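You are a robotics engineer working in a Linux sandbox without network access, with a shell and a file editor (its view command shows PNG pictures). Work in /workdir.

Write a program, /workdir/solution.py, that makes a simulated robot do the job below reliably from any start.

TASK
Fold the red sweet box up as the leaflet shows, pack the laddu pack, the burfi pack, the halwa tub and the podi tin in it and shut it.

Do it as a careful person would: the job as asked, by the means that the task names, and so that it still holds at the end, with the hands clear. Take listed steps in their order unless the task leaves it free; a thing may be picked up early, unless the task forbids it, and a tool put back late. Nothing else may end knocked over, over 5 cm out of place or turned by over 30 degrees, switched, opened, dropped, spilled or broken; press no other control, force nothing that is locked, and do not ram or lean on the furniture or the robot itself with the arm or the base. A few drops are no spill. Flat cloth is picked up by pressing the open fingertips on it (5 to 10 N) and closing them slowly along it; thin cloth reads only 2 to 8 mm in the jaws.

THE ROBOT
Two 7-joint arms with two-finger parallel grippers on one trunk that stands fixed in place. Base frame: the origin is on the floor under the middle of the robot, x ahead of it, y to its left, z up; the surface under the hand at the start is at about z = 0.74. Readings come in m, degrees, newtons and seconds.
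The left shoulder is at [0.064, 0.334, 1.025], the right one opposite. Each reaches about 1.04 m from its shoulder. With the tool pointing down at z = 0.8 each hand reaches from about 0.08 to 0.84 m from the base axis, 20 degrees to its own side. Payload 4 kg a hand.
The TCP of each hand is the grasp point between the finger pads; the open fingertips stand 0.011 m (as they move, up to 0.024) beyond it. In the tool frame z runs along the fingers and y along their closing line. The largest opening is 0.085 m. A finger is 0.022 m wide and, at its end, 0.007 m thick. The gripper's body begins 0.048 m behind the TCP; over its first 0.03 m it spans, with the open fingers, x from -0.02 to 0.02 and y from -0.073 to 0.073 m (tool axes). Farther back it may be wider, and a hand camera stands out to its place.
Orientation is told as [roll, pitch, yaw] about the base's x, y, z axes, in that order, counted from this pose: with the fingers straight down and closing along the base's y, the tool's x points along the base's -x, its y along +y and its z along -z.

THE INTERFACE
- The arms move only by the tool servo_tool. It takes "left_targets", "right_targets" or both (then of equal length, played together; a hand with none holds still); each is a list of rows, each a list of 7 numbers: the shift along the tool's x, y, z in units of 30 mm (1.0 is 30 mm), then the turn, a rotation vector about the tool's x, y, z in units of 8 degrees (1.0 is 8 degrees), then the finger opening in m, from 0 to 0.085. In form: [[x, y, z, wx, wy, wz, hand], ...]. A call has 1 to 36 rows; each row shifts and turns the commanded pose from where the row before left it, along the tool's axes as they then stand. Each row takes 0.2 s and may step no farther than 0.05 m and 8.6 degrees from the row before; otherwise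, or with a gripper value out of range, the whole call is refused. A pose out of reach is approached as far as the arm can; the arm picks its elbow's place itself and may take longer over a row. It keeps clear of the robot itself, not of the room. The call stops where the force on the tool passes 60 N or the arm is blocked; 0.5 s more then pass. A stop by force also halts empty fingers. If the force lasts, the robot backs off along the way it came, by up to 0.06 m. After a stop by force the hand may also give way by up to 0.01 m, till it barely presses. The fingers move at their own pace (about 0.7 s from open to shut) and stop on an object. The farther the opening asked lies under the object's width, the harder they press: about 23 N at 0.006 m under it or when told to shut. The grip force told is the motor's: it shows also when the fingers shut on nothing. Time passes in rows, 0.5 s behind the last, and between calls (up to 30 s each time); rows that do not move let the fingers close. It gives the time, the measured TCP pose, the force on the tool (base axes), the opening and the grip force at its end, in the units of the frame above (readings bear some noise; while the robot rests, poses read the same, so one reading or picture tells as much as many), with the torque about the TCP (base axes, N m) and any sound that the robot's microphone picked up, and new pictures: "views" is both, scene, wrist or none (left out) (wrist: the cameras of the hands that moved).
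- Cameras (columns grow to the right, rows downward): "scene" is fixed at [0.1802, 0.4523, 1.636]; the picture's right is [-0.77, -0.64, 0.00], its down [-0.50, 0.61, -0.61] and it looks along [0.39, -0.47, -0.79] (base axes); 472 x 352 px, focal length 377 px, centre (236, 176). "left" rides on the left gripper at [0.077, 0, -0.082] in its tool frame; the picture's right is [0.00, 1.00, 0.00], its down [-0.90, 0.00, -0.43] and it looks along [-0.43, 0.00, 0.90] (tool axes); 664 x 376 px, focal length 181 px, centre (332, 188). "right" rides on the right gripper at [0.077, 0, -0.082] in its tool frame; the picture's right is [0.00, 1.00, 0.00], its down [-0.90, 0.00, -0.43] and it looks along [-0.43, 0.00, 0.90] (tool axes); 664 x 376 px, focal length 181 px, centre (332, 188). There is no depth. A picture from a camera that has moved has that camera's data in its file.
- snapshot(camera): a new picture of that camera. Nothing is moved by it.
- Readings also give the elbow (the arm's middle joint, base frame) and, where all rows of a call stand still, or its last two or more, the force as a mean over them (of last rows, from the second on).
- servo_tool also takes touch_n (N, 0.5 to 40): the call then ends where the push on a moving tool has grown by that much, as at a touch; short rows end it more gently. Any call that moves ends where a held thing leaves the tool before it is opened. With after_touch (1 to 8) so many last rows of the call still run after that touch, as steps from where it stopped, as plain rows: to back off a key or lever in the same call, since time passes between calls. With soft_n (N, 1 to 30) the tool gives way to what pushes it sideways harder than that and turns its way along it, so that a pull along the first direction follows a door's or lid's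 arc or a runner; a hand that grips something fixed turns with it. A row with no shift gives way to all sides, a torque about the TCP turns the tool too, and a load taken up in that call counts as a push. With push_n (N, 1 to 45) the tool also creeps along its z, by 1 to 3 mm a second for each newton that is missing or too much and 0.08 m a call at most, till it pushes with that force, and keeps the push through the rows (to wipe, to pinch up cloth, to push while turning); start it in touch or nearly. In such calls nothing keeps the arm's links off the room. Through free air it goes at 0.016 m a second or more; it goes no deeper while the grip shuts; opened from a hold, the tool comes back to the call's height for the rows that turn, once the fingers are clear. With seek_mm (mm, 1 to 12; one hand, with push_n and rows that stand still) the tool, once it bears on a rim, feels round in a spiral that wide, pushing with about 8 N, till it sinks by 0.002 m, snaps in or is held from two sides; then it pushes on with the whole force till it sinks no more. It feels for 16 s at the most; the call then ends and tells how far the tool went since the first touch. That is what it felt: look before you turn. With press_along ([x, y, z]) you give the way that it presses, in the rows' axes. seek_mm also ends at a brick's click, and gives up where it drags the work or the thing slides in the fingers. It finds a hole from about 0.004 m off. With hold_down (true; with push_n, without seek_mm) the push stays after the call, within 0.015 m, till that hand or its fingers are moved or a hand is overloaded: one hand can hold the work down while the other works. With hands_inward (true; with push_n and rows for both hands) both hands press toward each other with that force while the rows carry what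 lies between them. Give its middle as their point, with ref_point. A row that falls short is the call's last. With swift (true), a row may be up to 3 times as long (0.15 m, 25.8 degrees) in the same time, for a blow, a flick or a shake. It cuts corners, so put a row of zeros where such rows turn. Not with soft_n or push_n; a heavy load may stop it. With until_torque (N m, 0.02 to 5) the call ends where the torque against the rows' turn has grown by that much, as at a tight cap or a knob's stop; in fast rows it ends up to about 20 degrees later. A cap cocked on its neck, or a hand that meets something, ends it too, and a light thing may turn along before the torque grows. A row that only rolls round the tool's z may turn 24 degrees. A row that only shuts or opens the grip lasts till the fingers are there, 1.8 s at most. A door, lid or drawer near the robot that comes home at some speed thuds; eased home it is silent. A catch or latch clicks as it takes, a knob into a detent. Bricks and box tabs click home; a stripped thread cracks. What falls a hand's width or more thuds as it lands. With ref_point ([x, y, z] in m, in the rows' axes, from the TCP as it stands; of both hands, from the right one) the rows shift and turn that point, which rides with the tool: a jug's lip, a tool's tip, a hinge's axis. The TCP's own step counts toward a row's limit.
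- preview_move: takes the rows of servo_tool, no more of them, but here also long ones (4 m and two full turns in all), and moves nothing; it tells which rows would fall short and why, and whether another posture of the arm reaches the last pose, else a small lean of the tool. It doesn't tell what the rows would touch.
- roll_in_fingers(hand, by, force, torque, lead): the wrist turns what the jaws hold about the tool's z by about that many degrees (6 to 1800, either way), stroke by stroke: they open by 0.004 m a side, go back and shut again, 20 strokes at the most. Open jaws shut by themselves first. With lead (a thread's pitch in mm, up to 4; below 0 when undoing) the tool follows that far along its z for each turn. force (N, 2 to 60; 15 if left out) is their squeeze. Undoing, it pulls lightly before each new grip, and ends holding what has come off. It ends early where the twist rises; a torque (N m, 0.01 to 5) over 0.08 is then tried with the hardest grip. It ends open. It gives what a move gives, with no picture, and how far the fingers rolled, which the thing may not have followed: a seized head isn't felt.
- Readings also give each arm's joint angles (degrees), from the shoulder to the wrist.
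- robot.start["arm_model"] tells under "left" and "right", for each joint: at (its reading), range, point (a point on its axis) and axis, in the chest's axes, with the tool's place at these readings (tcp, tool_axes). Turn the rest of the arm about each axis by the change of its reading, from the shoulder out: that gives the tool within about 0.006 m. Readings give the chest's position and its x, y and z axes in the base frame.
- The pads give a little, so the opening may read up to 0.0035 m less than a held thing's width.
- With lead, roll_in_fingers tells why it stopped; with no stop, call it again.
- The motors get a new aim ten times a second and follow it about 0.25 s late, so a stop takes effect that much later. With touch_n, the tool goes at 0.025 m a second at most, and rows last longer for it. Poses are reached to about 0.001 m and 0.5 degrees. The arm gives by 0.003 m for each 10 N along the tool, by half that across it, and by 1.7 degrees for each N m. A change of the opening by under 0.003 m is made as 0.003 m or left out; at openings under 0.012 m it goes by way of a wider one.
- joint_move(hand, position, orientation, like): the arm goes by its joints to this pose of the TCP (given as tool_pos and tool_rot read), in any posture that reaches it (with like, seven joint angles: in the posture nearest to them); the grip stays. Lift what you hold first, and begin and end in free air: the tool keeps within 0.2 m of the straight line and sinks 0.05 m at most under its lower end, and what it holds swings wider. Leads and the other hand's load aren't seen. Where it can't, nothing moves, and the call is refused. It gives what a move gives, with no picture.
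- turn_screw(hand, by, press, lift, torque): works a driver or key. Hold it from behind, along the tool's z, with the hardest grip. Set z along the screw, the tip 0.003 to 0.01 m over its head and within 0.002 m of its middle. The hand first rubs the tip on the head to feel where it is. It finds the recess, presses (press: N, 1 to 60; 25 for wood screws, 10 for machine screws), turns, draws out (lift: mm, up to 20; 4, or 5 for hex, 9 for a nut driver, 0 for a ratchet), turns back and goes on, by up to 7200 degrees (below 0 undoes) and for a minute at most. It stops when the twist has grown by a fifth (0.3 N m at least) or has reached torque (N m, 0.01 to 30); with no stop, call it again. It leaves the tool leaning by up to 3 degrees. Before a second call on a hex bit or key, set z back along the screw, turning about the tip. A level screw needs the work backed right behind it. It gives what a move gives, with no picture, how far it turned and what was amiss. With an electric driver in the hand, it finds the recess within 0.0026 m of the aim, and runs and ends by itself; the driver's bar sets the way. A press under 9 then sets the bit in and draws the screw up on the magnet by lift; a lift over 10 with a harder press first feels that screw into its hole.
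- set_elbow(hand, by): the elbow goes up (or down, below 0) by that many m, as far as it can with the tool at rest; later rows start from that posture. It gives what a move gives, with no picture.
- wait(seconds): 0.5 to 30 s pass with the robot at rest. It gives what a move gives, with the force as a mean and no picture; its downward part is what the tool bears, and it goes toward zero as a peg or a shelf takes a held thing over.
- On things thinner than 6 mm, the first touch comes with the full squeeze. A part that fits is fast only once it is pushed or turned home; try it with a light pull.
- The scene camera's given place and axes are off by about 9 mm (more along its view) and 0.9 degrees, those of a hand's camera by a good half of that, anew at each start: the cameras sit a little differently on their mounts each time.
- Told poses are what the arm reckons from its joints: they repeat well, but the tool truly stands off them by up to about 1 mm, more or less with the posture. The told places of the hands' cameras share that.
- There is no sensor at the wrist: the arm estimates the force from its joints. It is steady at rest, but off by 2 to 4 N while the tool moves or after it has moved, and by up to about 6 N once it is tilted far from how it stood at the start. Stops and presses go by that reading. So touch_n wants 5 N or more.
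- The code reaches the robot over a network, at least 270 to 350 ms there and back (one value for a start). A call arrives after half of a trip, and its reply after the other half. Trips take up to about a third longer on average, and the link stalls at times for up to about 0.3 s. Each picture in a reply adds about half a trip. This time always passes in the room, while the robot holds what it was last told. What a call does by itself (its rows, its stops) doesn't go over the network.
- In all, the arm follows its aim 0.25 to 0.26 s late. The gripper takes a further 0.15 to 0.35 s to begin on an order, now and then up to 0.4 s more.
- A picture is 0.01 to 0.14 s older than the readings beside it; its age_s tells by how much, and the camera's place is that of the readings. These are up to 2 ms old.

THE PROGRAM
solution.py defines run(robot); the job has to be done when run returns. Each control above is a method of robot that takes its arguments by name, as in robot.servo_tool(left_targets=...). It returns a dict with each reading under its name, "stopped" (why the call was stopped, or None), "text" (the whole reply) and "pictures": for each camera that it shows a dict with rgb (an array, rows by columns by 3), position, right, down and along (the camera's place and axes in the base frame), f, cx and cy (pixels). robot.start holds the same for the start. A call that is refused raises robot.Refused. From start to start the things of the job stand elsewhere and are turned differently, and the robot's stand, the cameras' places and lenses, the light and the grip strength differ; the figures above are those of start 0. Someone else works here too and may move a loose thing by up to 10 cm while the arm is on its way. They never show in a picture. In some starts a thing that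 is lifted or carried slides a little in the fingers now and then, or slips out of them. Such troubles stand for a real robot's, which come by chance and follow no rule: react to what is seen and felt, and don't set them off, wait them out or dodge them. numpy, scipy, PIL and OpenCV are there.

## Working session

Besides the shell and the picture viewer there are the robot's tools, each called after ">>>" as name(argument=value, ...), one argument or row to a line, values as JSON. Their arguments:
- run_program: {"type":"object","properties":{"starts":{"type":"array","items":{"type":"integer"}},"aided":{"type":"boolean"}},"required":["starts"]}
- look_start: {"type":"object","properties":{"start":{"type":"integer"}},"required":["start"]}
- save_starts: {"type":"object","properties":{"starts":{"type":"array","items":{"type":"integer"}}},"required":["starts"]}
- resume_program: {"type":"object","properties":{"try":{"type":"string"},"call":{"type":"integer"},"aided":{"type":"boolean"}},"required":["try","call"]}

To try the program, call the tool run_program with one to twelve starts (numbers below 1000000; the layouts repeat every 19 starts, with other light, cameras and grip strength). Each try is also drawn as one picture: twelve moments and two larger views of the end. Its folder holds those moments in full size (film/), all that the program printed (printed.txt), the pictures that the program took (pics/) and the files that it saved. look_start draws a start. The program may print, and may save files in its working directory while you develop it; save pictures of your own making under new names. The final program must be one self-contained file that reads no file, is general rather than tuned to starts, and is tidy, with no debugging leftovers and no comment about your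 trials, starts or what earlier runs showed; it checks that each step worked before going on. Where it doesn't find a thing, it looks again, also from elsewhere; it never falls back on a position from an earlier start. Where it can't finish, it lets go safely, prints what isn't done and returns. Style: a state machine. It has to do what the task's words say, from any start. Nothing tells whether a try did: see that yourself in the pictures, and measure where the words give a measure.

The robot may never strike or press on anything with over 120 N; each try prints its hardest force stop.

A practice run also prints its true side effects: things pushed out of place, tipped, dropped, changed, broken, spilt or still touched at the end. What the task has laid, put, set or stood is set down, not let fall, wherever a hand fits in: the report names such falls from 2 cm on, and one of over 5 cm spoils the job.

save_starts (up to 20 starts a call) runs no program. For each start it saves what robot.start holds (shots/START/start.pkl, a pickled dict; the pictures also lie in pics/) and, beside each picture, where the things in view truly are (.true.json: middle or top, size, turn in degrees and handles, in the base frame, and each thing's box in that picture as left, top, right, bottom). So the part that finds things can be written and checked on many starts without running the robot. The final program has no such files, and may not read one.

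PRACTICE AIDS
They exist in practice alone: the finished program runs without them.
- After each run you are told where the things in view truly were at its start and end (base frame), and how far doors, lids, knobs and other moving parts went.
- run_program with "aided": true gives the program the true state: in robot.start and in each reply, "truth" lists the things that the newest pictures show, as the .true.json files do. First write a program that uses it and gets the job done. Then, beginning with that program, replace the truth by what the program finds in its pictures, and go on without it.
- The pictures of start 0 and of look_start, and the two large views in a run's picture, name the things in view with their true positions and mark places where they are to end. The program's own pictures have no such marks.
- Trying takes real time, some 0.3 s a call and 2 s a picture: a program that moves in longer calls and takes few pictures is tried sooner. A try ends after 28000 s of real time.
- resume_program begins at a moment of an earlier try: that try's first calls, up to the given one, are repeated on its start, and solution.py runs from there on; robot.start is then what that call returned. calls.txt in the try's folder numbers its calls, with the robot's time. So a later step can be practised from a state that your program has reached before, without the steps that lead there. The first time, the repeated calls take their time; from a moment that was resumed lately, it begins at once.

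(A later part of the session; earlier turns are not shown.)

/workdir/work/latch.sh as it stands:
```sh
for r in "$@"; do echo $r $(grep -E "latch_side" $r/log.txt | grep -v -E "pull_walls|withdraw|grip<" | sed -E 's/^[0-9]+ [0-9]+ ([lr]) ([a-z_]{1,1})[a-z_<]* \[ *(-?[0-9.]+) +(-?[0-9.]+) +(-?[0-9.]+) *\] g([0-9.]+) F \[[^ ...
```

>>> run_program(
  starts=[38,39,40,42,45,47,55,49],
  aided=true,
)

```text
start 38: the program ran to its end; ended at 1677 s after 644 calls; force stops 1, the hardest at 60 N; side effects: none; picture: runs/057_start38/film.png
truly, at the start (base frame, m): red sweet box middle [0.419, 0.054, 0.741], turned -104.0 degrees; laddu pack middle [0.425, -0.362, 0.758], turned 170.0 degrees; red sweet box inside top [0.422, 0.053, 0.743], turned -104.0 degrees; burfi pack middle [0.358, -0.259, 0.758], turned 170.0 degrees; halwa tub middle [0.339, -0.347, 0.758], turned 170.0 degrees; podi tin middle [0.444, -0.274, 0.758], turned 170.0 degrees; red sweet box back wall middle [0.503, 0.032, 0.741], turned to -0.0 degrees (shut 90.0, open 0.0); red sweet box right back ear middle [0.471, -0.085, 0.741], turned to 0.0 degrees (shut 90.0, open 0.0); red sweet box right outer wall middle [0.387, -0.068, 0.741], turned to -0.0 degrees (shut 90.0, open 0.0); red sweet box front wall middle [0.335, 0.075, 0.741], turned to 0.0 degrees (shut 90.0, open 0.0); red sweet box lid middle [0.585, 0.011, 0.741], turned to -0.0 degrees (shut 90.0, open 0.0); red sweet box left back ear middle [0.531, 0.15, 0.741], turned to 0.0 degrees (shut 90.0, open 0.0); red sweet box left outer wall middle [0.45, 0.176, 0.741], turned to -0.0 degrees (shut 90.0, open 0.0); red sweet box right wall top middle [0.38, -0.098, 0.741], turned to 0.0 degrees (shut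 90.0, open 0.0); red sweet box right lid wing middle [0.559, -0.093, 0.741], turned to 0.0 degrees (shut 90.0, open 0.0); red sweet box left wall top middle [0.458, 0.206, 0.741], turned to 0.0 degrees (shut 90.0, open 0.0)
truly, at the end (base frame, m): red sweet box inside top [0.444, 0.091, 0.743], turned -90.0 degrees; red sweet box lid middle [0.44, 0.091, 0.794], turned to 91.5 degrees (shut 90.0, open 0.0); red sweet box right wall top middle [0.439, -0.004, 0.797], turned to 89.7 degrees (shut 90.0, open 0.0); red sweet box left wall top middle [0.44, 0.186, 0.796], turned to 93.2 degrees (shut 90.0, open 0.0); red sweet box right lid wing middle [0.439, 0.004, 0.774], turned to 89.2 degrees (shut 90.0, open 0.0); red sweet box right inner wall middle [0.439, 0.0, 0.77], turned to 89.6 degrees (shut 90.0, open 0.0); red sweet box back wall middle [0.498, 0.091, 0.769], turned to 90.8 degrees (shut 90.0, open 0.0); red sweet box right outer wall middle [0.439, -0.007, 0.769], turned to 89.5 degrees (shut 90.0, open 0.0); red sweet box left lid wing middle [0.44, 0.179, 0.774], turned to 88.9 degrees (shut 90.0, open 0.0); red sweet box left outer wall middle [0.44, 0.19, 0.769], turned to 89.5 degrees (shut 90.0, open 0.0); red sweet box left inner wall middle [0.44, 0.183, 0.769], turned to 86.1 degrees (shut 90.0, open 0.0); red sweet box front wall middle [0.38, 0.091, 0.769], turned to 89.4 degrees (shut 90.0, open 0.0); red sweet box tuck flap middle [0.383, 0.091, 0.768], turned to 88.0 degrees (shut 90.0, open 0.0); sweet box leaflet middle [0.813, 0.11, 0.873], turned -94.0 degrees
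truly, parts that move: red sweet box back wall turns from 90 (shut) to 0 (open) degrees: -0 at the start, -0 to 140.9 on the way, 90.8 at the end; red sweet box right back ear turns from 90 (shut) to 0 (open) degrees: 0 at the start, -1.1 to 147.2 on the way, 89.5 at the end; red sweet box right outer wall turns from 90 (shut) to 0 (open) degrees: -0 at the start, -0 to 92.5 on the way, 89.5 at the end; red sweet box front wall turns from 90 (shut) to 0 (open) degrees: 0 at the start, 0 to 137.8 on the way, 89.4 at the end; red sweet box lid turns from 90 (shut) to 0 (open) degrees: -0 at the start, -47.7 to 91.5 on the way, 91.5 at the end; red sweet box left back ear turns from 90 (shut) to 0 (open) degrees: 0 at the start, -13.1 to 148.4 on the way, 89.5 at the end; red sweet box left outer wall turns from 90 (shut) to 0 (open) degrees: -0 at the start, -0 to 90.5 on the way, 89.5 at the end; red sweet box right wall top turns from 90 (shut) to 0 (open) degrees: 0 at the start, 0 to 94.2 on the way, 89.7 at the end
Setback in 'roll the right wall over and latch it': FAULT latch right.
Setback in 'roll the left wall over and latch it': FAULT stall left.
Setback in 'shut the lid': FAULT shut early.
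The box is folded, packed and shut.
wall 2267 s, calls 644

start 39: the program ran to its end; ended at 921 s after 320 calls; force stops 0; side effects: none; picture: runs/057_start39/film.png
truly, at the start (base frame, m): red sweet box middle [0.418, 0.241, 0.741], turned -160.0 degrees; laddu pack middle [0.491, -0.247, 0.758], turned 113.0 degrees; red sweet box inside top [0.419, 0.237, 0.743], turned -160.0 degrees; burfi pack middle [0.542, -0.135, 0.758], turned 113.0 degrees; halwa tub middle [0.458, -0.167, 0.758], turned 113.0 degrees; podi tin middle [0.575, -0.215, 0.758], turned 113.0 degrees; draining board middle [0.517, -0.191, 0.744], turned 113.0 degrees; red sweet box left back ear middle [0.561, 0.203, 0.741], turned to 0.0 degrees (shut 90.0, open 0.0); red sweet box back wall middle [0.448, 0.16, 0.741], turned to -0.0 degrees (shut 90.0, open 0.0); red sweet box left outer wall middle [0.536, 0.285, 0.741], turned to -0.0 degrees (shut 90.0, open 0.0); red sweet box left wall top middle [0.565, 0.295, 0.741], turned to 0.0 degrees (shut 90.0, open 0.0); red sweet box left lid wing middle [0.578, 0.116, 0.741], turned to 0.0 degrees (shut 90.0, open 0.0); red sweet box left inner wall middle [0.594, 0.306, 0.741], turned to 0.0 degrees (shut 90.0, open 0.0); red sweet box lid middle [0.477, 0.08, 0.741], turned to -0.0 degrees (shut 90.0, open 0.0); red sweet box left front ear middle [0.502, 0.363, 0.741], turned to -0.0 degrees (shut 90.0, open 0.0); red sweet box front wall middle [0.388, 0.322, 0.741], turned to 0.0 degrees (shut 90.0, open 0.0)
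truly, at the end (base frame, m): red sweet box middle [0.47, 0.068, 0.741], turned -1.0 degrees; laddu pack middle [0.491, -0.247, 0.758], turned 113.0 degrees; red sweet box inside top [0.47, 0.072, 0.743], turned -1.0 degrees; burfi pack middle [0.542, -0.135, 0.758], turned 113.0 degrees; halwa tub middle [0.458, -0.167, 0.758], turned 113.0 degrees; podi tin middle [0.575, -0.215, 0.758], turned 113.0 degrees; red sweet box tuck flap middle [0.472, 0.207, 0.917], turned to -4.2 degrees (shut 90.0, open 0.0); red sweet box lid middle [0.472, 0.167, 0.846], turned to -13.3 degrees (shut 90.0, open 0.0); red sweet box left lid wing middle [0.365, 0.17, 0.847], turned to -1.3 degrees (shut 90.0, open 0.0); red sweet box right lid wing middle [0.579, 0.167, 0.847], turned to -0.0 degrees (shut 90.0, open 0.0); red sweet box back wall middle [0.471, 0.134, 0.768], turned to 75.5 degrees (shut 90.0, open 0.0); red sweet box front wall middle [0.469, 0.005, 0.768], turned to 81.2 degrees (shut 90.0, open 0.0); red sweet box left back ear middle [0.373, 0.11, 0.773], turned to 84.5 degrees (shut 90.0, open 0.0); red sweet box left front ear middle [0.372, 0.032, 0.771], turned to 83.5 degrees (shut 90.0, open 0.0); draining board middle [0.517, -0.191, 0.744], turned 113.0 degrees; red sweet box right back ear middle [0.567, 0.107, 0.773], turned to 87.2 degrees (shut 90.0, open 0.0)
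truly, parts that move: red sweet box left back ear turns from 90 (shut) to 0 (open) degrees: 0 at the start, -12.8 to 148.7 on the way, 84.5 at the end; red sweet box back wall turns from 90 (shut) to 0 (open) degrees: -0 at the start, -0 to 140.8 on the way, 75.5 at the end; red sweet box left outer wall turns from 90 (shut) to 0 (open) degrees: -0 at the start, -0 to 5.7 on the way, 0.9 at the end; red sweet box left wall top turns from 90 (shut) to 0 (open) degrees: 0 at the start, 0 to 0.2 on the way, 0.1 at the end; red sweet box left lid wing turns from 90 (shut) to 0 (open) degrees: 0 at the start, -1.4 to 0 on the way, -1.3 at the end; red sweet box left inner wall turns from 90 (shut) to 0 (open) degrees: 0 at the start, 0 to 0 on the way, -0 at the end; red sweet box lid turns from 90 (shut) to 0 (open) degrees: -0 at the start, -47.8 to 79.4 on the way, -13.3 at the end; red sweet box left front ear turns from 90 (shut) to 0 (open) degrees: -0 at the start, -6 to 148.9 on the way, 83.5 at the end
Setback in 'roll the right wall over and latch it': FAULT stall right.
Giving up: the box is not to be seen. Not done: roll the right wall over and latch it, roll the left wall over and latch it, fold the right wing in, fold the left wing in
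wall 1232 s, calls 320

start 40: the program ran to its end; ended at 856 s after 321 calls; force stops 0; side effects: none; picture: runs/057_start40/film.png
truly, at the start (base frame, m): red sweet box middle [0.377, 0.075, 0.741], turned -94.0 degrees; laddu pack middle [0.416, -0.222, 0.758], turned -52.0 degrees; red sweet box inside top [0.381, 0.075, 0.743], turned -94.0 degrees; burfi pack middle [0.397, -0.343, 0.758], turned -52.0 degrees; halwa tub middle [0.47, -0.29, 0.758], turned -52.0 degrees; podi tin middle [0.343, -0.275, 0.758], turned -52.0 degrees; draining board middle [0.407, -0.283, 0.744], turned -52.0 degrees; red sweet box right outer wall middle [0.369, -0.05, 0.741], turned to -0.0 degrees (shut 90.0, open 0.0); red sweet box right wall top middle [0.367, -0.081, 0.741], turned to 0.0 degrees (shut 90.0, open 0.0); red sweet box right back ear middle [0.454, -0.051, 0.741], turned to 0.0 degrees (shut 90.0, open 0.0); red sweet box right front ear middle [0.284, -0.04, 0.741], turned to -0.0 degrees (shut 90.0, open 0.0); red sweet box back wall middle [0.463, 0.07, 0.741], turned to -0.0 degrees (shut 90.0, open 0.0); red sweet box right inner wall middle [0.365, -0.111, 0.741], turned to 0.0 degrees (shut 90.0, open 0.0); red sweet box front wall middle [0.291, 0.081, 0.741], turned to 0.0 degrees (shut 90.0, open 0.0); red sweet box right lid wing middle [0.543, -0.042, 0.741], turned to 0.0 degrees (shut 90.0, open 0.0); red sweet box lid middle [0.548, 0.065, 0.741], turned to -0.0 degrees (shut 90.0, open 0.0)
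truly, at the end (base frame, m): red sweet box middle [0.47, 0.056, 0.797], turned -13.0 degrees; laddu pack middle [0.416, -0.222, 0.758], turned -52.0 degrees; red sweet box inside top [0.471, 0.059, 0.794], turned -13.0 degrees; burfi pack middle [0.397, -0.343, 0.758], turned -52.0 degrees; halwa tub middle [0.47, -0.29, 0.758], turned -52.0 degrees; podi tin middle [0.343, -0.275, 0.758], turned -52.0 degrees; red sweet box front wall middle [0.471, 0.06, 0.865], turned to 82.2 degrees (shut 90.0, open 0.0); red sweet box left front ear middle [0.379, 0.093, 0.842], turned to 83.8 degrees (shut 90.0, open 0.0); red sweet box right front ear middle [0.568, 0.049, 0.841], turned to 85.7 degrees (shut 90.0, open 0.0); red sweet box left lid wing middle [0.396, 0.211, 0.747], turned to -1.3 degrees (shut 90.0, open 0.0); red sweet box left back ear middle [0.386, 0.12, 0.771], turned to 86.3 degrees (shut 90.0, open 0.0); red sweet box left outer wall middle [0.348, 0.085, 0.797], turned to 0.9 degrees (shut 90.0, open 0.0); red sweet box lid middle [0.5, 0.185, 0.747], turned to -8.6 degrees (shut 90.0, open 0.0); red sweet box left wall top middle [0.318, 0.093, 0.798], turned to 0.8 degrees (shut 90.0, open 0.0); red sweet box tuck flap middle [0.518, 0.264, 0.744], turned to -3.8 degrees (shut 90.0, open 0.0); red sweet box right inner wall middle [0.589, 0.086, 0.817], turned to 75.0 degrees (shut 90.0, open 0.0)
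truly, parts that move: red sweet box right outer wall turns from 90 (shut) to 0 (open) degrees: -0 at the start, -0 to 91.8 on the way, 50.4 at the end; red sweet box right wall top turns from 90 (shut) to 0 (open) degrees: 0 at the start, 0 to 59.6 on the way, 33.5 at the end; red sweet box right back ear turns from 90 (shut) to 0 (open) degrees: 0 at the start, -0.9 to 148.6 on the way, 87.2 at the end; red sweet box right front ear turns from 90 (shut) to 0 (open) degrees: -0 at the start, -8.7 to 146.3 on the way, 85.7 at the end; red sweet box back wall turns from 90 (shut) to 0 (open) degrees: -0 at the start, -0 to 140.6 on the way, 77.3 at the end; red sweet box right inner wall turns from 90 (shut) to 0 (open) degrees: 0 at the start, -0.1 to 123.8 on the way, 75 at the end; red sweet box front wall turns from 90 (shut) to 0 (open) degrees: 0 at the start, 0 to 138.8 on the way, 82.2 at the end; red sweet box right lid wing turns from 90 (shut) to 0 (open) degrees: 0 at the start, 0 to 0 on the way, 0 at the end
Setback in 'roll the right wall over and latch it': FAULT stall right.
Giving up: the box is not to be seen. Not done: roll the right wall over and latch it, roll the left wall over and latch it, fold the right wing in, fold the left wing in
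wall 1147 s, calls 321

start 42: the program ran to its end; ended at 1863 s after 682 calls; force stops 0; side effects: none; picture: runs/057_start42/film.png
truly, at the start (base frame, m): red sweet box middle [0.417, 0.227, 0.741], turned -71.0 degrees; laddu pack middle [0.396, -0.13, 0.758], turned 14.0 degrees; red sweet box inside top [0.42, 0.229, 0.743], turned -71.0 degrees; burfi pack middle [0.499, -0.197, 0.758], turned 14.0 degrees; halwa tub middle [0.48, -0.109, 0.758], turned 14.0 degrees; podi tin middle [0.415, -0.218, 0.758], turned 14.0 degrees; red sweet box right back ear middle [0.536, 0.14, 0.741], turned to 0.0 degrees (shut 90.0, open 0.0); red sweet box back wall middle [0.499, 0.255, 0.741], turned to -0.0 degrees (shut 90.0, open 0.0); red sweet box right outer wall middle [0.457, 0.108, 0.741], turned to -0.0 degrees (shut 90.0, open 0.0); red sweet box right lid wing middle [0.615, 0.182, 0.741], turned to 0.0 degrees (shut 90.0, open 0.0); red sweet box right wall top middle [0.467, 0.079, 0.741], turned to 0.0 degrees (shut 90.0, open 0.0); red sweet box lid middle [0.579, 0.283, 0.741], turned to -0.0 degrees (shut 90.0, open 0.0); red sweet box right inner wall middle [0.477, 0.05, 0.741], turned to 0.0 degrees (shut 90.0, open 0.0); draining board middle [0.448, -0.164, 0.744], turned 14.0 degrees; red sweet box right front ear middle [0.375, 0.085, 0.741], turned to -0.0 degrees (shut 90.0, open 0.0); red sweet box front wall middle [0.335, 0.2, 0.741], turned to 0.0 degrees (shut 90.0, open 0.0)
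truly, at the end (base frame, m): red sweet box inside top [0.447, 0.091, 0.743], turned -90.0 degrees; red sweet box lid middle [0.444, 0.091, 0.794], turned to 91.5 degrees (shut 90.0, open 0.0); red sweet box right wall top middle [0.442, -0.004, 0.797], turned to 89.7 degrees (shut 90.0, open 0.0); red sweet box left wall top middle [0.443, 0.186, 0.796], turned to 93.3 degrees (shut 90.0, open 0.0); red sweet box right inner wall middle [0.442, -0.001, 0.77], turned to 89.5 degrees (shut 90.0, open 0.0); red sweet box right outer wall middle [0.442, -0.008, 0.769], turned to 89.5 degrees (shut 90.0, open 0.0); red sweet box back wall middle [0.501, 0.09, 0.769], turned to 90.8 degrees (shut 90.0, open 0.0); red sweet box left lid wing middle [0.444, 0.178, 0.774], turned to 89.7 degrees (shut 90.0, open 0.0); red sweet box left outer wall middle [0.443, 0.189, 0.769], turned to 89.5 degrees (shut 90.0, open 0.0); red sweet box left inner wall middle [0.443, 0.182, 0.769], turned to 85.9 degrees (shut 90.0, open 0.0); red sweet box front wall middle [0.383, 0.091, 0.769], turned to 89.4 degrees (shut 90.0, open 0.0); red sweet box tuck flap middle [0.387, 0.091, 0.768], turned to 88.0 degrees (shut 90.0, open 0.0); draining board middle [0.448, -0.164, 0.744], turned 14.0 degrees; sweet box leaflet middle [0.846, 0.147, 0.873], turned -82.0 degrees
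truly, parts that move: red sweet box right back ear turns from 90 (shut) to 0 (open) degrees: 0 at the start, -0.9 to 148.3 on the way, 89.5 at the end; red sweet box back wall turns from 90 (shut) to 0 (open) degrees: -0 at the start, -0 to 139.2 on the way, 90.8 at the end; red sweet box right outer wall turns from 90 (shut) to 0 (open) degrees: -0 at the start, -0 to 91.1 on the way, 89.5 at the end; red sweet box right lid wing turns from 90 (shut) to 0 (open) degrees: 0 at the start, 0 to 151.5 on the way, 89.2 at the end; red sweet box right wall top turns from 90 (shut) to 0 (open) degrees: 0 at the start, 0 to 93.5 on the way, 89.7 at the end; red sweet box lid turns from 90 (shut) to 0 (open) degrees: -0 at the start, -45.5 to 91.5 on the way, 91.5 at the end; red sweet box right inner wall turns from 90 (shut) to 0 (open) degrees: 0 at the start, 0 to 131.5 on the way, 89.5 at the end; red sweet box right front ear turns from 90 (shut) to 0 (open) degrees: -0 at the start, -8.9 to 147.4 on the way, 89.5 at the end
Setback in 'roll the right wall over and latch it': FAULT latch right.
Setback in 'roll the left wall over and latch it': FAULT stall left.
Setback in 'shut the lid': FAULT shut early.
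The box is folded, packed and shut.
wall 2416 s, calls 682

start 45: the program ran to its end; ended at 1760 s after 645 calls; force stops 0; side effects: none; picture: runs/057_start45/film.png
truly, at the start (base frame, m): red sweet box middle [0.464, 0.239, 0.741], turned -41.0 degrees; laddu pack middle [0.477, -0.157, 0.758], turned 40.0 degrees; red sweet box inside top [0.467, 0.242, 0.743], turned -41.0 degrees; burfi pack middle [0.6, -0.172, 0.758], turned 40.0 degrees; halwa tub middle [0.544, -0.101, 0.758], turned 40.0 degrees; podi tin middle [0.533, -0.228, 0.758], turned 40.0 degrees; red sweet box right outer wall middle [0.56, 0.158, 0.741], turned to -0.0 degrees (shut 90.0, open 0.0); draining board middle [0.538, -0.164, 0.744], turned 40.0 degrees; red sweet box right wall top middle [0.583, 0.138, 0.741], turned to 0.0 degrees (shut 90.0, open 0.0); red sweet box right front ear middle [0.501, 0.096, 0.741], turned to -0.0 degrees (shut 90.0, open 0.0); red sweet box front wall middle [0.408, 0.174, 0.741], turned to 0.0 degrees (shut 90.0, open 0.0); red sweet box right back ear middle [0.611, 0.226, 0.741], turned to 0.0 degrees (shut 90.0, open 0.0); red sweet box right inner wall middle [0.607, 0.118, 0.741], turned to 0.0 degrees (shut 90.0, open 0.0); red sweet box back wall middle [0.521, 0.305, 0.741], turned to -0.0 degrees (shut 90.0, open 0.0); red sweet box right lid wing middle [0.658, 0.301, 0.741], turned to 0.0 degrees (shut 90.0, open 0.0); red sweet box lid middle [0.576, 0.37, 0.741], turned to -0.0 degrees (shut 90.0, open 0.0)
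truly, at the end (base frame, m): red sweet box inside top [0.443, 0.092, 0.743], turned -90.0 degrees; red sweet box lid middle [0.44, 0.092, 0.794], turned to 91.5 degrees (shut 90.0, open 0.0); red sweet box right wall top middle [0.439, -0.004, 0.797], turned to 90.4 degrees (shut 90.0, open 0.0); red sweet box left wall top middle [0.44, 0.187, 0.796], turned to 93.3 degrees (shut 90.0, open 0.0); red sweet box right lid wing middle [0.439, 0.004, 0.774], turned to 89.0 degrees (shut 90.0, open 0.0); red sweet box right inner wall middle [0.439, 0.0, 0.769], turned to 88.8 degrees (shut 90.0, open 0.0); red sweet box back wall middle [0.498, 0.091, 0.769], turned to 90.8 degrees (shut 90.0, open 0.0); red sweet box right outer wall middle [0.439, -0.007, 0.769], turned to 89.5 degrees (shut 90.0, open 0.0); red sweet box left lid wing middle [0.44, 0.179, 0.774], turned to 88.9 degrees (shut 90.0, open 0.0); red sweet box left outer wall middle [0.44, 0.19, 0.769], turned to 89.5 degrees (shut 90.0, open 0.0); red sweet box left inner wall middle [0.44, 0.183, 0.769], turned to 86.0 degrees (shut 90.0, open 0.0); red sweet box front wall middle [0.38, 0.092, 0.769], turned to 89.4 degrees (shut 90.0, open 0.0); red sweet box tuck flap middle [0.383, 0.092, 0.768], turned to 88.0 degrees (shut 90.0, open 0.0); draining board middle [0.538, -0.164, 0.744], turned 40.0 degrees; sweet box leaflet middle [0.842, 0.223, 0.873], turned -107.0 degrees
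truly, parts that move: red sweet box right outer wall turns from 90 (shut) to 0 (open) degrees: -0 at the start, -0 to 93.1 on the way, 89.5 at the end; red sweet box right wall top turns from 90 (shut) to 0 (open) degrees: 0 at the start, 0 to 94 on the way, 90.4 at the end; red sweet box right front ear turns from 90 (shut) to 0 (open) degrees: -0 at the start, -9.2 to 146.3 on the way, 89.5 at the end; red sweet box front wall turns from 90 (shut) to 0 (open) degrees: 0 at the start, 0 to 139.1 on the way, 89.4 at the end; red sweet box right back ear turns from 90 (shut) to 0 (open) degrees: 0 at the start, -0.8 to 146.4 on the way, 89.5 at the end; red sweet box right inner wall turns from 90 (shut) to 0 (open) degrees: 0 at the start, 0 to 122 on the way, 88.8 at the end; red sweet box back wall turns from 90 (shut) to 0 (open) degrees: -0 at the start, -0 to 141.2 on the way, 90.8 at the end; red sweet box right lid wing turns from 90 (shut) to 0 (open) degrees: 0 at the start, 0 to 150.6 on the way, 89 at the end
Setback in 'roll the right wall over and latch it': FAULT latch right.
Setback in 'roll the left wall over and latch it': FAULT stall left.
Setback in 'shut the lid': FAULT shut early.
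The box is folded, packed and shut.
wall 2369 s, calls 645

start 47: the program ran to its end; ended at 955 s after 336 calls; force stops 0; side effects: sweet box right side is still touched; sweet box right inner is still touched; picture: runs/057_start47/film.png
truly, at the start (base frame, m): red sweet box middle [0.449, 0.177, 0.741], turned -102.0 degrees; laddu pack middle [0.349, -0.216, 0.758], turned 48.0 degrees; red sweet box inside top [0.453, 0.177, 0.743], turned -102.0 degrees; burfi pack middle [0.473, -0.214, 0.758], turned 48.0 degrees; halwa tub middle [0.408, -0.151, 0.758], turned 48.0 degrees; podi tin middle [0.414, -0.279, 0.758], turned 48.0 degrees; red sweet box back wall middle [0.534, 0.16, 0.741], turned to -0.0 degrees (shut 90.0, open 0.0); red sweet box lid middle [0.617, 0.142, 0.741], turned to -0.0 degrees (shut 90.0, open 0.0); red sweet box right back ear middle [0.507, 0.042, 0.741], turned to 0.0 degrees (shut 90.0, open 0.0); red sweet box left back ear middle [0.557, 0.278, 0.741], turned to 0.0 degrees (shut 90.0, open 0.0); red sweet box right lid wing middle [0.596, 0.037, 0.741], turned to 0.0 degrees (shut 90.0, open 0.0); red sweet box right outer wall middle [0.423, 0.054, 0.741], turned to -0.0 degrees (shut 90.0, open 0.0); red sweet box left lid wing middle [0.64, 0.247, 0.741], turned to 0.0 degrees (shut 90.0, open 0.0); red sweet box left outer wall middle [0.475, 0.301, 0.741], turned to -0.0 degrees (shut 90.0, open 0.0); draining board middle [0.411, -0.215, 0.744], turned 48.0 degrees; red sweet box right wall top middle [0.417, 0.024, 0.741], turned to 0.0 degrees (shut 90.0, open 0.0)
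truly, at the end (base frame, m): red sweet box middle [0.485, -0.194, 0.977], turned 89.0 degrees; laddu pack middle [0.349, -0.216, 0.758], turned 48.0 degrees; red sweet box inside top [0.481, -0.193, 0.975], turned 89.0 degrees; podi tin middle [0.414, -0.279, 0.758], turned 48.0 degrees; red sweet box right wall top middle [0.438, -0.118, 1.048], turned to 41.9 degrees (shut 90.0, open 0.0); red sweet box right inner wall middle [0.455, -0.129, 1.031], turned to 108.4 degrees (shut 90.0, open 0.0); red sweet box right outer wall middle [0.463, -0.11, 1.033], turned to 87.7 degrees (shut 90.0, open 0.0); red sweet box right back ear middle [0.442, -0.102, 1.005], turned to 89.2 degrees (shut 90.0, open 0.0); red sweet box right lid wing middle [0.347, -0.092, 1.015], turned to 0.0 degrees (shut 90.0, open 0.0); red sweet box back wall middle [0.428, -0.178, 0.945], turned to 84.1 degrees (shut 90.0, open 0.0); red sweet box front wall middle [0.496, -0.223, 1.037], turned to 84.2 degrees (shut 90.0, open 0.0); red sweet box lid middle [0.348, -0.189, 0.969], turned to -13.5 degrees (shut 90.0, open 0.0); red sweet box tuck flap middle [0.268, -0.196, 0.986], turned to -5.2 degrees (shut 90.0, open 0.0); red sweet box left back ear middle [0.44, -0.277, 0.923], turned to 82.6 degrees (shut 90.0, open 0.0); red sweet box left front ear middle [0.48, -0.302, 0.977], turned to 83.4 degrees (shut 90.0, open 0.0); red sweet box left lid wing middle [0.345, -0.286, 0.924], turned to -1.2 degrees (shut 90.0, open 0.0)
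truly, parts that move: red sweet box back wall turns from 90 (shut) to 0 (open) degrees: -0 at the start, -0 to 140.9 on the way, 84.1 at the end; red sweet box lid turns from 90 (shut) to 0 (open) degrees: -0 at the start, -48.4 to 79.4 on the way, -13.5 at the end; red sweet box right back ear turns from 90 (shut) to 0 (open) degrees: 0 at the start, -0.8 to 148.4 on the way, 89.2 at the end; red sweet box left back ear turns from 90 (shut) to 0 (open) degrees: 0 at the start, -12.9 to 148.9 on the way, 82.6 at the end; red sweet box right lid wing turns from 90 (shut) to 0 (open) degrees: 0 at the start, 0 to 0 on the way, 0 at the end; red sweet box right outer wall turns from 90 (shut) to 0 (open) degrees: -0 at the start, -0 to 90.6 on the way, 87.7 at the end; red sweet box left lid wing turns from 90 (shut) to 0 (open) degrees: 0 at the start, -1.3 to 0 on the way, -1.2 at the end; red sweet box left outer wall turns from 90 (shut) to 0 (open) degrees: -0 at the start, -0 to 20.3 on the way, 18.1 at the end
Setback in 'roll the right wall over and latch it': FAULT stall right.
Giving up: the box is not to be seen. Not done: roll the right wall over and latch it, roll the left wall over and latch it, fold the right wing in, fold the left wing in
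wall 1348 s, calls 336

start 55: the program ran to its end; ended at 973 s after 318 calls; force stops 0; side effects: none; picture: runs/057_start55/film.png
truly, at the start (base frame, m): red sweet box middle [0.485, 0.288, 0.741], turned -163.0 degrees; laddu pack middle [0.382, -0.116, 0.758], turned 42.0 degrees; red sweet box inside top [0.487, 0.284, 0.743], turned -163.0 degrees; burfi pack middle [0.505, -0.127, 0.758], turned 42.0 degrees; halwa tub middle [0.447, -0.058, 0.758], turned 42.0 degrees; podi tin middle [0.44, -0.185, 0.758], turned 42.0 degrees; draining board middle [0.444, -0.122, 0.744], turned 42.0 degrees; red sweet box front wall middle [0.46, 0.37, 0.741], turned to 0.0 degrees (shut 90.0, open 0.0); red sweet box right outer wall middle [0.365, 0.251, 0.741], turned to -0.0 degrees (shut 90.0, open 0.0); red sweet box right front ear middle [0.345, 0.334, 0.741], turned to -0.0 degrees (shut 90.0, open 0.0); red sweet box tuck flap middle [0.56, 0.046, 0.741], turned to -0.0 degrees (shut 90.0, open 0.0); red sweet box back wall middle [0.511, 0.205, 0.741], turned to -0.0 degrees (shut 90.0, open 0.0); red sweet box right wall top middle [0.336, 0.242, 0.741], turned to 0.0 degrees (shut 90.0, open 0.0); red sweet box right back ear middle [0.395, 0.171, 0.741], turned to 0.0 degrees (shut 90.0, open 0.0); red sweet box left outer wall middle [0.606, 0.325, 0.741], turned to -0.0 degrees (shut 90.0, open 0.0); red sweet box right inner wall middle [0.307, 0.233, 0.741], turned to 0.0 degrees (shut 90.0, open 0.0)
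truly, at the end (base frame, m): red sweet box middle [0.543, 0.146, 0.741], turned 120.0 degrees; laddu pack middle [0.382, -0.116, 0.758], turned 42.0 degrees; red sweet box inside top [0.54, 0.144, 0.743], turned 120.0 degrees; burfi pack middle [0.505, -0.127, 0.758], turned 42.0 degrees; halwa tub middle [0.447, -0.058, 0.758], turned 42.0 degrees; podi tin middle [0.44, -0.185, 0.758], turned 42.0 degrees; red sweet box tuck flap middle [0.417, 0.073, 0.914], turned to -6.0 degrees (shut 90.0, open 0.0); red sweet box right lid wing middle [0.399, 0.187, 0.845], turned to -0.1 degrees (shut 90.0, open 0.0); red sweet box lid middle [0.454, 0.094, 0.844], turned to -11.7 degrees (shut 90.0, open 0.0); red sweet box right inner wall middle [0.488, 0.242, 0.803], turned to 70.3 degrees (shut 90.0, open 0.0); red sweet box right back ear middle [0.458, 0.208, 0.774], turned to 86.5 degrees (shut 90.0, open 0.0); red sweet box right front ear middle [0.527, 0.248, 0.771], turned to 86.2 degrees (shut 90.0, open 0.0); red sweet box right outer wall middle [0.485, 0.247, 0.763], turned to 49.8 degrees (shut 90.0, open 0.0); red sweet box back wall middle [0.485, 0.112, 0.768], turned to 72.5 degrees (shut 90.0, open 0.0); red sweet box left lid wing middle [0.506, 0.001, 0.845], turned to -1.2 degrees (shut 90.0, open 0.0); red sweet box front wall middle [0.598, 0.178, 0.768], turned to 81.3 degrees (shut 90.0, open 0.0)
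truly, parts that move: red sweet box front wall turns from 90 (shut) to 0 (open) degrees: 0 at the start, 0 to 137.8 on the way, 81.3 at the end; red sweet box right outer wall turns from 90 (shut) to 0 (open) degrees: -0 at the start, -0 to 93 on the way, 49.8 at the end; red sweet box right front ear turns from 90 (shut) to 0 (open) degrees: -0 at the start, -6.5 to 146.6 on the way, 86.2 at the end; red sweet box tuck flap turns from 90 (shut) to 0 (open) degrees: -0 at the start, -19.5 to 7.3 on the way, -6 at the end; red sweet box back wall turns from 90 (shut) to 0 (open) degrees: -0 at the start, -0 to 140.1 on the way, 72.5 at the end; red sweet box right wall top turns from 90 (shut) to 0 (open) degrees: 0 at the start, 0 to 59.4 on the way, 32.8 at the end; red sweet box right back ear turns from 90 (shut) to 0 (open) degrees: 0 at the start, -0.8 to 149.3 on the way, 86.5 at the end; red sweet box left outer wall turns from 90 (shut) to 0 (open) degrees: -0 at the start, -0 to 5.5 on the way, 0.8 at the end
Setback in 'roll the right wall over and latch it': FAULT stall right.
Giving up: the left hand cannot reach. Not done: roll the right wall over and latch it, roll the left wall over and latch it, fold the right wing in, fold the left wing i
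wall 1406 s, calls 318

start 49: the program ran to its end; ended at 1563 s after 607 calls; force stops 0; side effects: none; picture: runs/057_start49/film.png
truly, at the start (base frame, m): red sweet box middle [0.343, 0.21, 0.741], turned -92.0 degrees; laddu pack middle [0.409, -0.184, 0.758], turned 101.0 degrees; red sweet box inside top [0.347, 0.209, 0.743], turned -92.0 degrees; burfi pack middle [0.481, -0.084, 0.758], turned 101.0 degrees; halwa tub middle [0.392, -0.098, 0.758], turned 101.0 degrees; podi tin middle [0.498, -0.169, 0.758], turned 101.0 degrees; draining board middle [0.445, -0.134, 0.744], turned 101.0 degrees; red sweet box lid middle [0.514, 0.203, 0.741], turned to -0.0 degrees (shut 90.0, open 0.0); red sweet box back wall middle [0.43, 0.206, 0.741], turned to -0.0 degrees (shut 90.0, open 0.0); red sweet box left lid wing middle [0.52, 0.31, 0.741], turned to 0.0 degrees (shut 90.0, open 0.0); red sweet box left back ear middle [0.433, 0.327, 0.741], turned to 0.0 degrees (shut 90.0, open 0.0); red sweet box tuck flap middle [0.596, 0.2, 0.741], turned to -0.0 degrees (shut 90.0, open 0.0); red sweet box right lid wing middle [0.512, 0.096, 0.741], turned to 0.0 degrees (shut 90.0, open 0.0); red sweet box left outer wall middle [0.348, 0.335, 0.741], turned to -0.0 degrees (shut 90.0, open 0.0); red sweet box right back ear middle [0.424, 0.085, 0.741], turned to 0.0 degrees (shut 90.0, open 0.0); red sweet box left wall top middle [0.349, 0.366, 0.741], turned to 0.0 degrees (shut 90.0, open 0.0)
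truly, at the end (base frame, m): red sweet box lid middle [0.445, 0.1, 0.794], turned to 91.5 degrees (shut 90.0, open 0.0); red sweet box right wall top middle [0.445, 0.005, 0.797], turned to 89.7 degrees (shut 90.0, open 0.0); red sweet box left wall top middle [0.443, 0.195, 0.796], turned to 93.2 degrees (shut 90.0, open 0.0); red sweet box right lid wing middle [0.445, 0.013, 0.774], turned to 89.5 degrees (shut 90.0, open 0.0); red sweet box right inner wall middle [0.445, 0.009, 0.77], turned to 89.6 degrees (shut 90.0, open 0.0); red sweet box back wall middle [0.502, 0.101, 0.769], turned to 90.8 degrees (shut 90.0, open 0.0); red sweet box right outer wall middle [0.445, 0.002, 0.769], turned to 89.5 degrees (shut 90.0, open 0.0); red sweet box left lid wing middle [0.443, 0.187, 0.774], turned to 89.3 degrees (shut 90.0, open 0.0); red sweet box left outer wall middle [0.443, 0.199, 0.769], turned to 89.5 degrees (shut 90.0, open 0.0); red sweet box front wall middle [0.385, 0.1, 0.769], turned to 89.4 degrees (shut 90.0, open 0.0); red sweet box tuck flap middle [0.388, 0.1, 0.768], turned to 88.0 degrees (shut 90.0, open 0.0); red sweet box left inner wall middle [0.443, 0.192, 0.769], turned to 86.0 degrees (shut 90.0, open 0.0); draining board middle [0.445, -0.134, 0.744], turned 101.0 degrees; sweet box leaflet middle [0.762, 0.103, 0.873], turned -98.0 degrees
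truly, parts that move: red sweet box lid turns from 90 (shut) to 0 (open) degrees: -0 at the start, -46.8 to 91.5 on the way, 91.5 at the end; red sweet box back wall turns from 90 (shut) to 0 (open) degrees: -0 at the start, -0 to 140.4 on the way, 90.8 at the end; red sweet box left lid wing turns from 90 (shut) to 0 (open) degrees: 0 at the start, -1.6 to 151.3 on the way, 89.3 at the end; red sweet box left back ear turns from 90 (shut) to 0 (open) degrees: 0 at the start, -12 to 149.8 on the way, 89.5 at the end; red sweet box tuck flap turns from 90 (shut) to 0 (open) degrees: -0 at the start, -19.9 to 120.3 on the way, 88 at the end; red sweet box right lid wing turns from 90 (shut) to 0 (open) degrees: 0 at the start, 0 to 152.1 on the way, 89.5 at the end; red sweet box left outer wall turns from 90 (shut) to 0 (open) degrees: -0 at the start, -0 to 90.5 on the way, 89.5 at the end; red sweet box right back ear turns from 90 (shut) to 0 (open) degrees: 0 at the start, -0.7 to 148.7 on the way, 89.5 at the end
Setback in 'roll the right wall over and latch it': FAULT latch right.
Setback in 'roll the left wall over and latch it': FAULT stall left.
Setback in 'shut the lid': FAULT shut early.
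The box is folded, packed and shut.
wall 2207 s, calls 607
```

```bash
cd /workdir; for s in 47 39; do echo == $s; grep -A26 "== roll the right" runs/057_start$s/log.txt >/dev/null; awk '/== roll the right/{p=1} p' runs/057_start$s/log.txt | grep -E "latch_side|let_go" | tail -12 | cut -c1-170| sed 's/<fold_side//'; done; echo; for s in 38 42; do awk '/== roll the left/{p++} p==1' runs/057_start$s/log.txt | grep -E "latch_side|let_go" | tail -8 | cut -c1-170| sed 's/<fold_side//'; grep -A3 "FAULT stall" runs/057_start$s/trace.txt | cut -c1-150; done; bash work/latch.sh runs/057_start{38,42,45,49}
```

```text
== 47
301 795 l pull_walls_upright<latch_side [ 0.1 97.  67.6] g84.8 F [-1  0  0]  
302 818 l pull_walls_upright<latch_side [ 1.8 97.  49.8] g59.6 F [-4  1 17]  
303 820 r latch_side [ 41.5 -81.5  40.4] g35.6 F [-1  1  7]  
304 825 r latch_side [ 40.  -91.3  22.8] g16.7 F [-1  7  0]  
305 828 l grip<withdraw<latch_side [ 1.8 96.6 47.2] g82.4 F [ 1 -1 10]  
306 829 l withdraw<latch_side [ 0.9 97.2 69.1] g76.0 F [1 1 0]  stopped in row 4 (left hand): the held thing left the tool; the commanded pose is now the measur
307 830 l withdraw<latch_side [ -0.6  98.7 150.3] g76.0 F [ 0 -1  0]  
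308 856 r latch_side [ 42.4 -95.5  23.1] g9.2 F [-2  0  1]  
309 858 l withdraw<let_go [ -0.1  97.9 240.5] g76.0 F [ 1 -1 -2]  
310 860 r grip<withdraw<let_go [ 42.1 -95.4  23.6] g25.6 F [-2  0  2]  
311 864 r withdraw<let_go [ 41.9 -95.  239.4] g26.5 F [ 0 -1  1]  
336 955 r grip<withdraw<let_go [ -17.  -269.8  269.9] g26.5 F [-2  1  1]  
== 39
286 794 l pull_walls_upright<latch_side [ 0.2 98.4 67.2] g84.8 F [-1 -2  0]  
287 800 l pull_walls_upright<latch_side [ 8.7 97.3 49.6] g52.4 F [-1  0  3]  stopped in row 15 (left hand): the held thing left the tool; the commanded pose is 
288 801 l pull_walls_upright<latch_side [ 6.9 97.1 47.7] g57.6 F [ 6 -2 15]  
289 803 r latch_side [ 41.8 -81.6  41.7] g33.6 F [-1 -2  3]  
290 808 r latch_side [ 40.5 -94.1  23.4] g9.2 F [-3  1 -3]  
291 810 l grip<withdraw<latch_side [ 3.  97.5 46.3] g75.2 F [ 4 -2 11]  
292 811 l withdraw<latch_side [-0.2 97.8 61.7] g74.0 F [ 1 -2 -2]  stopped in row 3 (left hand): the held thing left the tool; the commanded pose is now the mea
293 813 l withdraw<latch_side [ -0.5  98.4 150.6] g74.0 F [ 1 -2 -1]  
294 838 r latch_side [ 42.4 -95.3  24.4] g9.2 F [-1 -1 -1]  
295 840 l withdraw<let_go [  0.1  98.5 240.8] g74.0 F [ 1 -2 -2]  
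296 843 r grip<withdraw<let_go [ 42.1 -95.2  24.8] g25.2 F [-1 -1 -1]  
297 845 r withdraw<let_go [ 41.3 -95.5 239.6] g26.0 F [ 0 -2 -1]  

378 997 l latch_side [43.2 82.7 40.9] g34.8 F [2 1 2]  
379 1002 l latch_side [42.5 95.5 21.8] g9.2 F [ 4  1 -9]  
380 1028 r latch_side [ -4.9 -44.8   5.6] g0.0 F [-5 -2 29]  
381 1029 l grip<withdraw<let_go [44.6 95.3 23.2] g25.2 F [ 3 -1 -1]  stopped in row 1 (right hand): the force on the tool passed its limit at 60 N (the readings are from 
382 1032 l withdraw<let_go [ 45.4  95.2 239.5] g25.2 F [ 1  0 -2]  
383 1035 r withdraw<let_go [ -6.6 -45.  238.3] g0.0 F [ 0 -2  1]  
384 1037 r _correct<withdraw<let_go [ -7.5 -45.5 241.3] g0.0 F [-1 -1  1]  
385 1038 r _correct<withdraw<let_go [ -8.  -45.4 240.1] g0.0 F [-1 -1  1]  
Setback in 'roll the left wall over and latch it': FAULT stall left.
      VISION LI 57/74
#393 1061s roll the left wall over : x=512 y=96 yaw=1 LO=49 LT=34 LI=74 
#423 1154s roll the left wall over : x=520 yaw=-3 lid=-5 LBE=90 LO=90 LT=94 LI=88 
393 1103 l latch_side [42.  82.2 40.7] g35.5 F [ 0 -1  3]  
394 1108 l latch_side [42.1 94.6 22.8] g9.6 F [ 1  1 -7]  
395 1134 r latch_side [ -5.5 -43.3   6. ] g0.0 F [-4 -4 28]  
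396 1137 l grip<withdraw<let_go [42.  94.8 24.8] g25.2 F [1 0 0]  
397 1140 l withdraw<let_go [ 41.5  95.1 242.1] g25.2 F [1 1 0]  
398 1141 l _correct<withdraw<let_go [ 42.   95.1 240.1] g25.2 F [0 0 0]  
399 1143 r withdraw<let_go [ -7.8 -46.6 220.4] g0.0 F [ 1 -1 -2]  
400 1145 r _correct<withdraw<let_go [ -7.7 -44.2 239.4] g0.0 F [ 1 -1 -2]  
Setback in 'roll the left wall over and latch it': FAULT stall left.
      measure failed [404, 407, 408]
      VISION lid -36/-11 tuck -17/-5 LI 88/104
#420 1227s roll the left wall over : LFE=90 LO=90 LT=75 LI=104 
runs/057_start38 rl:47.4/37.2; rl:38.8/34.0; rl:22.6/9.2; rp:20.3/9.2; rl:13.5/12.8!c, c; rl:15.1/25.7; ll:47.8/36.7; ll:40.9/34.8; ll:21.8/9.2; rl:5.6/0.0; ll:44.6/36.7; ll:38.3/34.0; ll:18.9/10.0; lp:18./10.0; ll:13.1/13.3!c, c; ll:14.3/27.2;
runs/057_start42 rl:49.2/37.6; rl:40.9/34.3; rl:23.8/18.0; rp:18.8/9.6; rl:14.9/13.2; rl:15./9.6; rp:15.2/9.6; rl:14.8/12.7; rl:13./9.6!c, c; rl:15.7/9.6; rp:15.4/9.6; rl:14.3/12.4; rl:15.8/26.4; ll:47./37.9; ll:40.7/35.5; ll:22.8/9.6; rl:6./0.0; ll:45.6/36.0; ll:39.5/36.0; ll:20.3/10.0; lp:16./10.3!c, c; ll:12.8/13.2; ll:13.8/27.1;
runs/057_start45 rl:48.9/33.2; rl:42.5/35.3; rl:24.5/9.2; rp:20./9.2; rl:13.8/12.8!c, c; rl:14.8/26.0; ll:47.3/38.0; ll:40.2/35.3; ll:22.7/9.2; rl:5.9/0.0; ll:46.4/36.3; ll:40.3/36.3; ll:20.3/9.7; lp:18./10.1; ll:13./13.7!c, c; ll:14.4/26.5;
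runs/057_start49 rl:48.9/37.6; rl:41./34.3; rl:23.6/9.2; rp:19.9/9.2; rl:13.4/12.8!c, c; rl:14.3/26.0; ll:46.9/37.2; ll:40.8/34.3; ll:22.1/9.2; rl:6.1/0.0; ll:45.4/37.2; ll:39.5/34.3; ll:18.7/9.5; lp:18.4/9.5; ll:12.8/13.3!c, c; ll:14.3/26.4;
```

```bash
cd /workdir; ls; ls src; wc -l src/*.py; cat src/mk.sh
```

```text
__pycache__
pics
runs
shots
solution.py
src
start0
work
core.py
dev.py
ed.py
job.py
mk.sh
model.py
old
old5
res.sh
sight.py
  289 src/core.py
  171 src/dev.py
   11 src/ed.py
  762 src/job.py
   52 src/model.py
  393 src/sight.py
 1678 total
#!/bin/bash
# mk.sh 'python lines' -> dev solution; mk.sh final -> plain
cd /workdir/src
if [ "$1" = final ]; then cat core.py model.py sight.py job.py > ../solution.py; else (cat core.py model.py sight.py job.py dev.py; echo "$1") > ../solution.py; fi
python3 -m py_compile ../solution.py && wc -l ../solution.py
```

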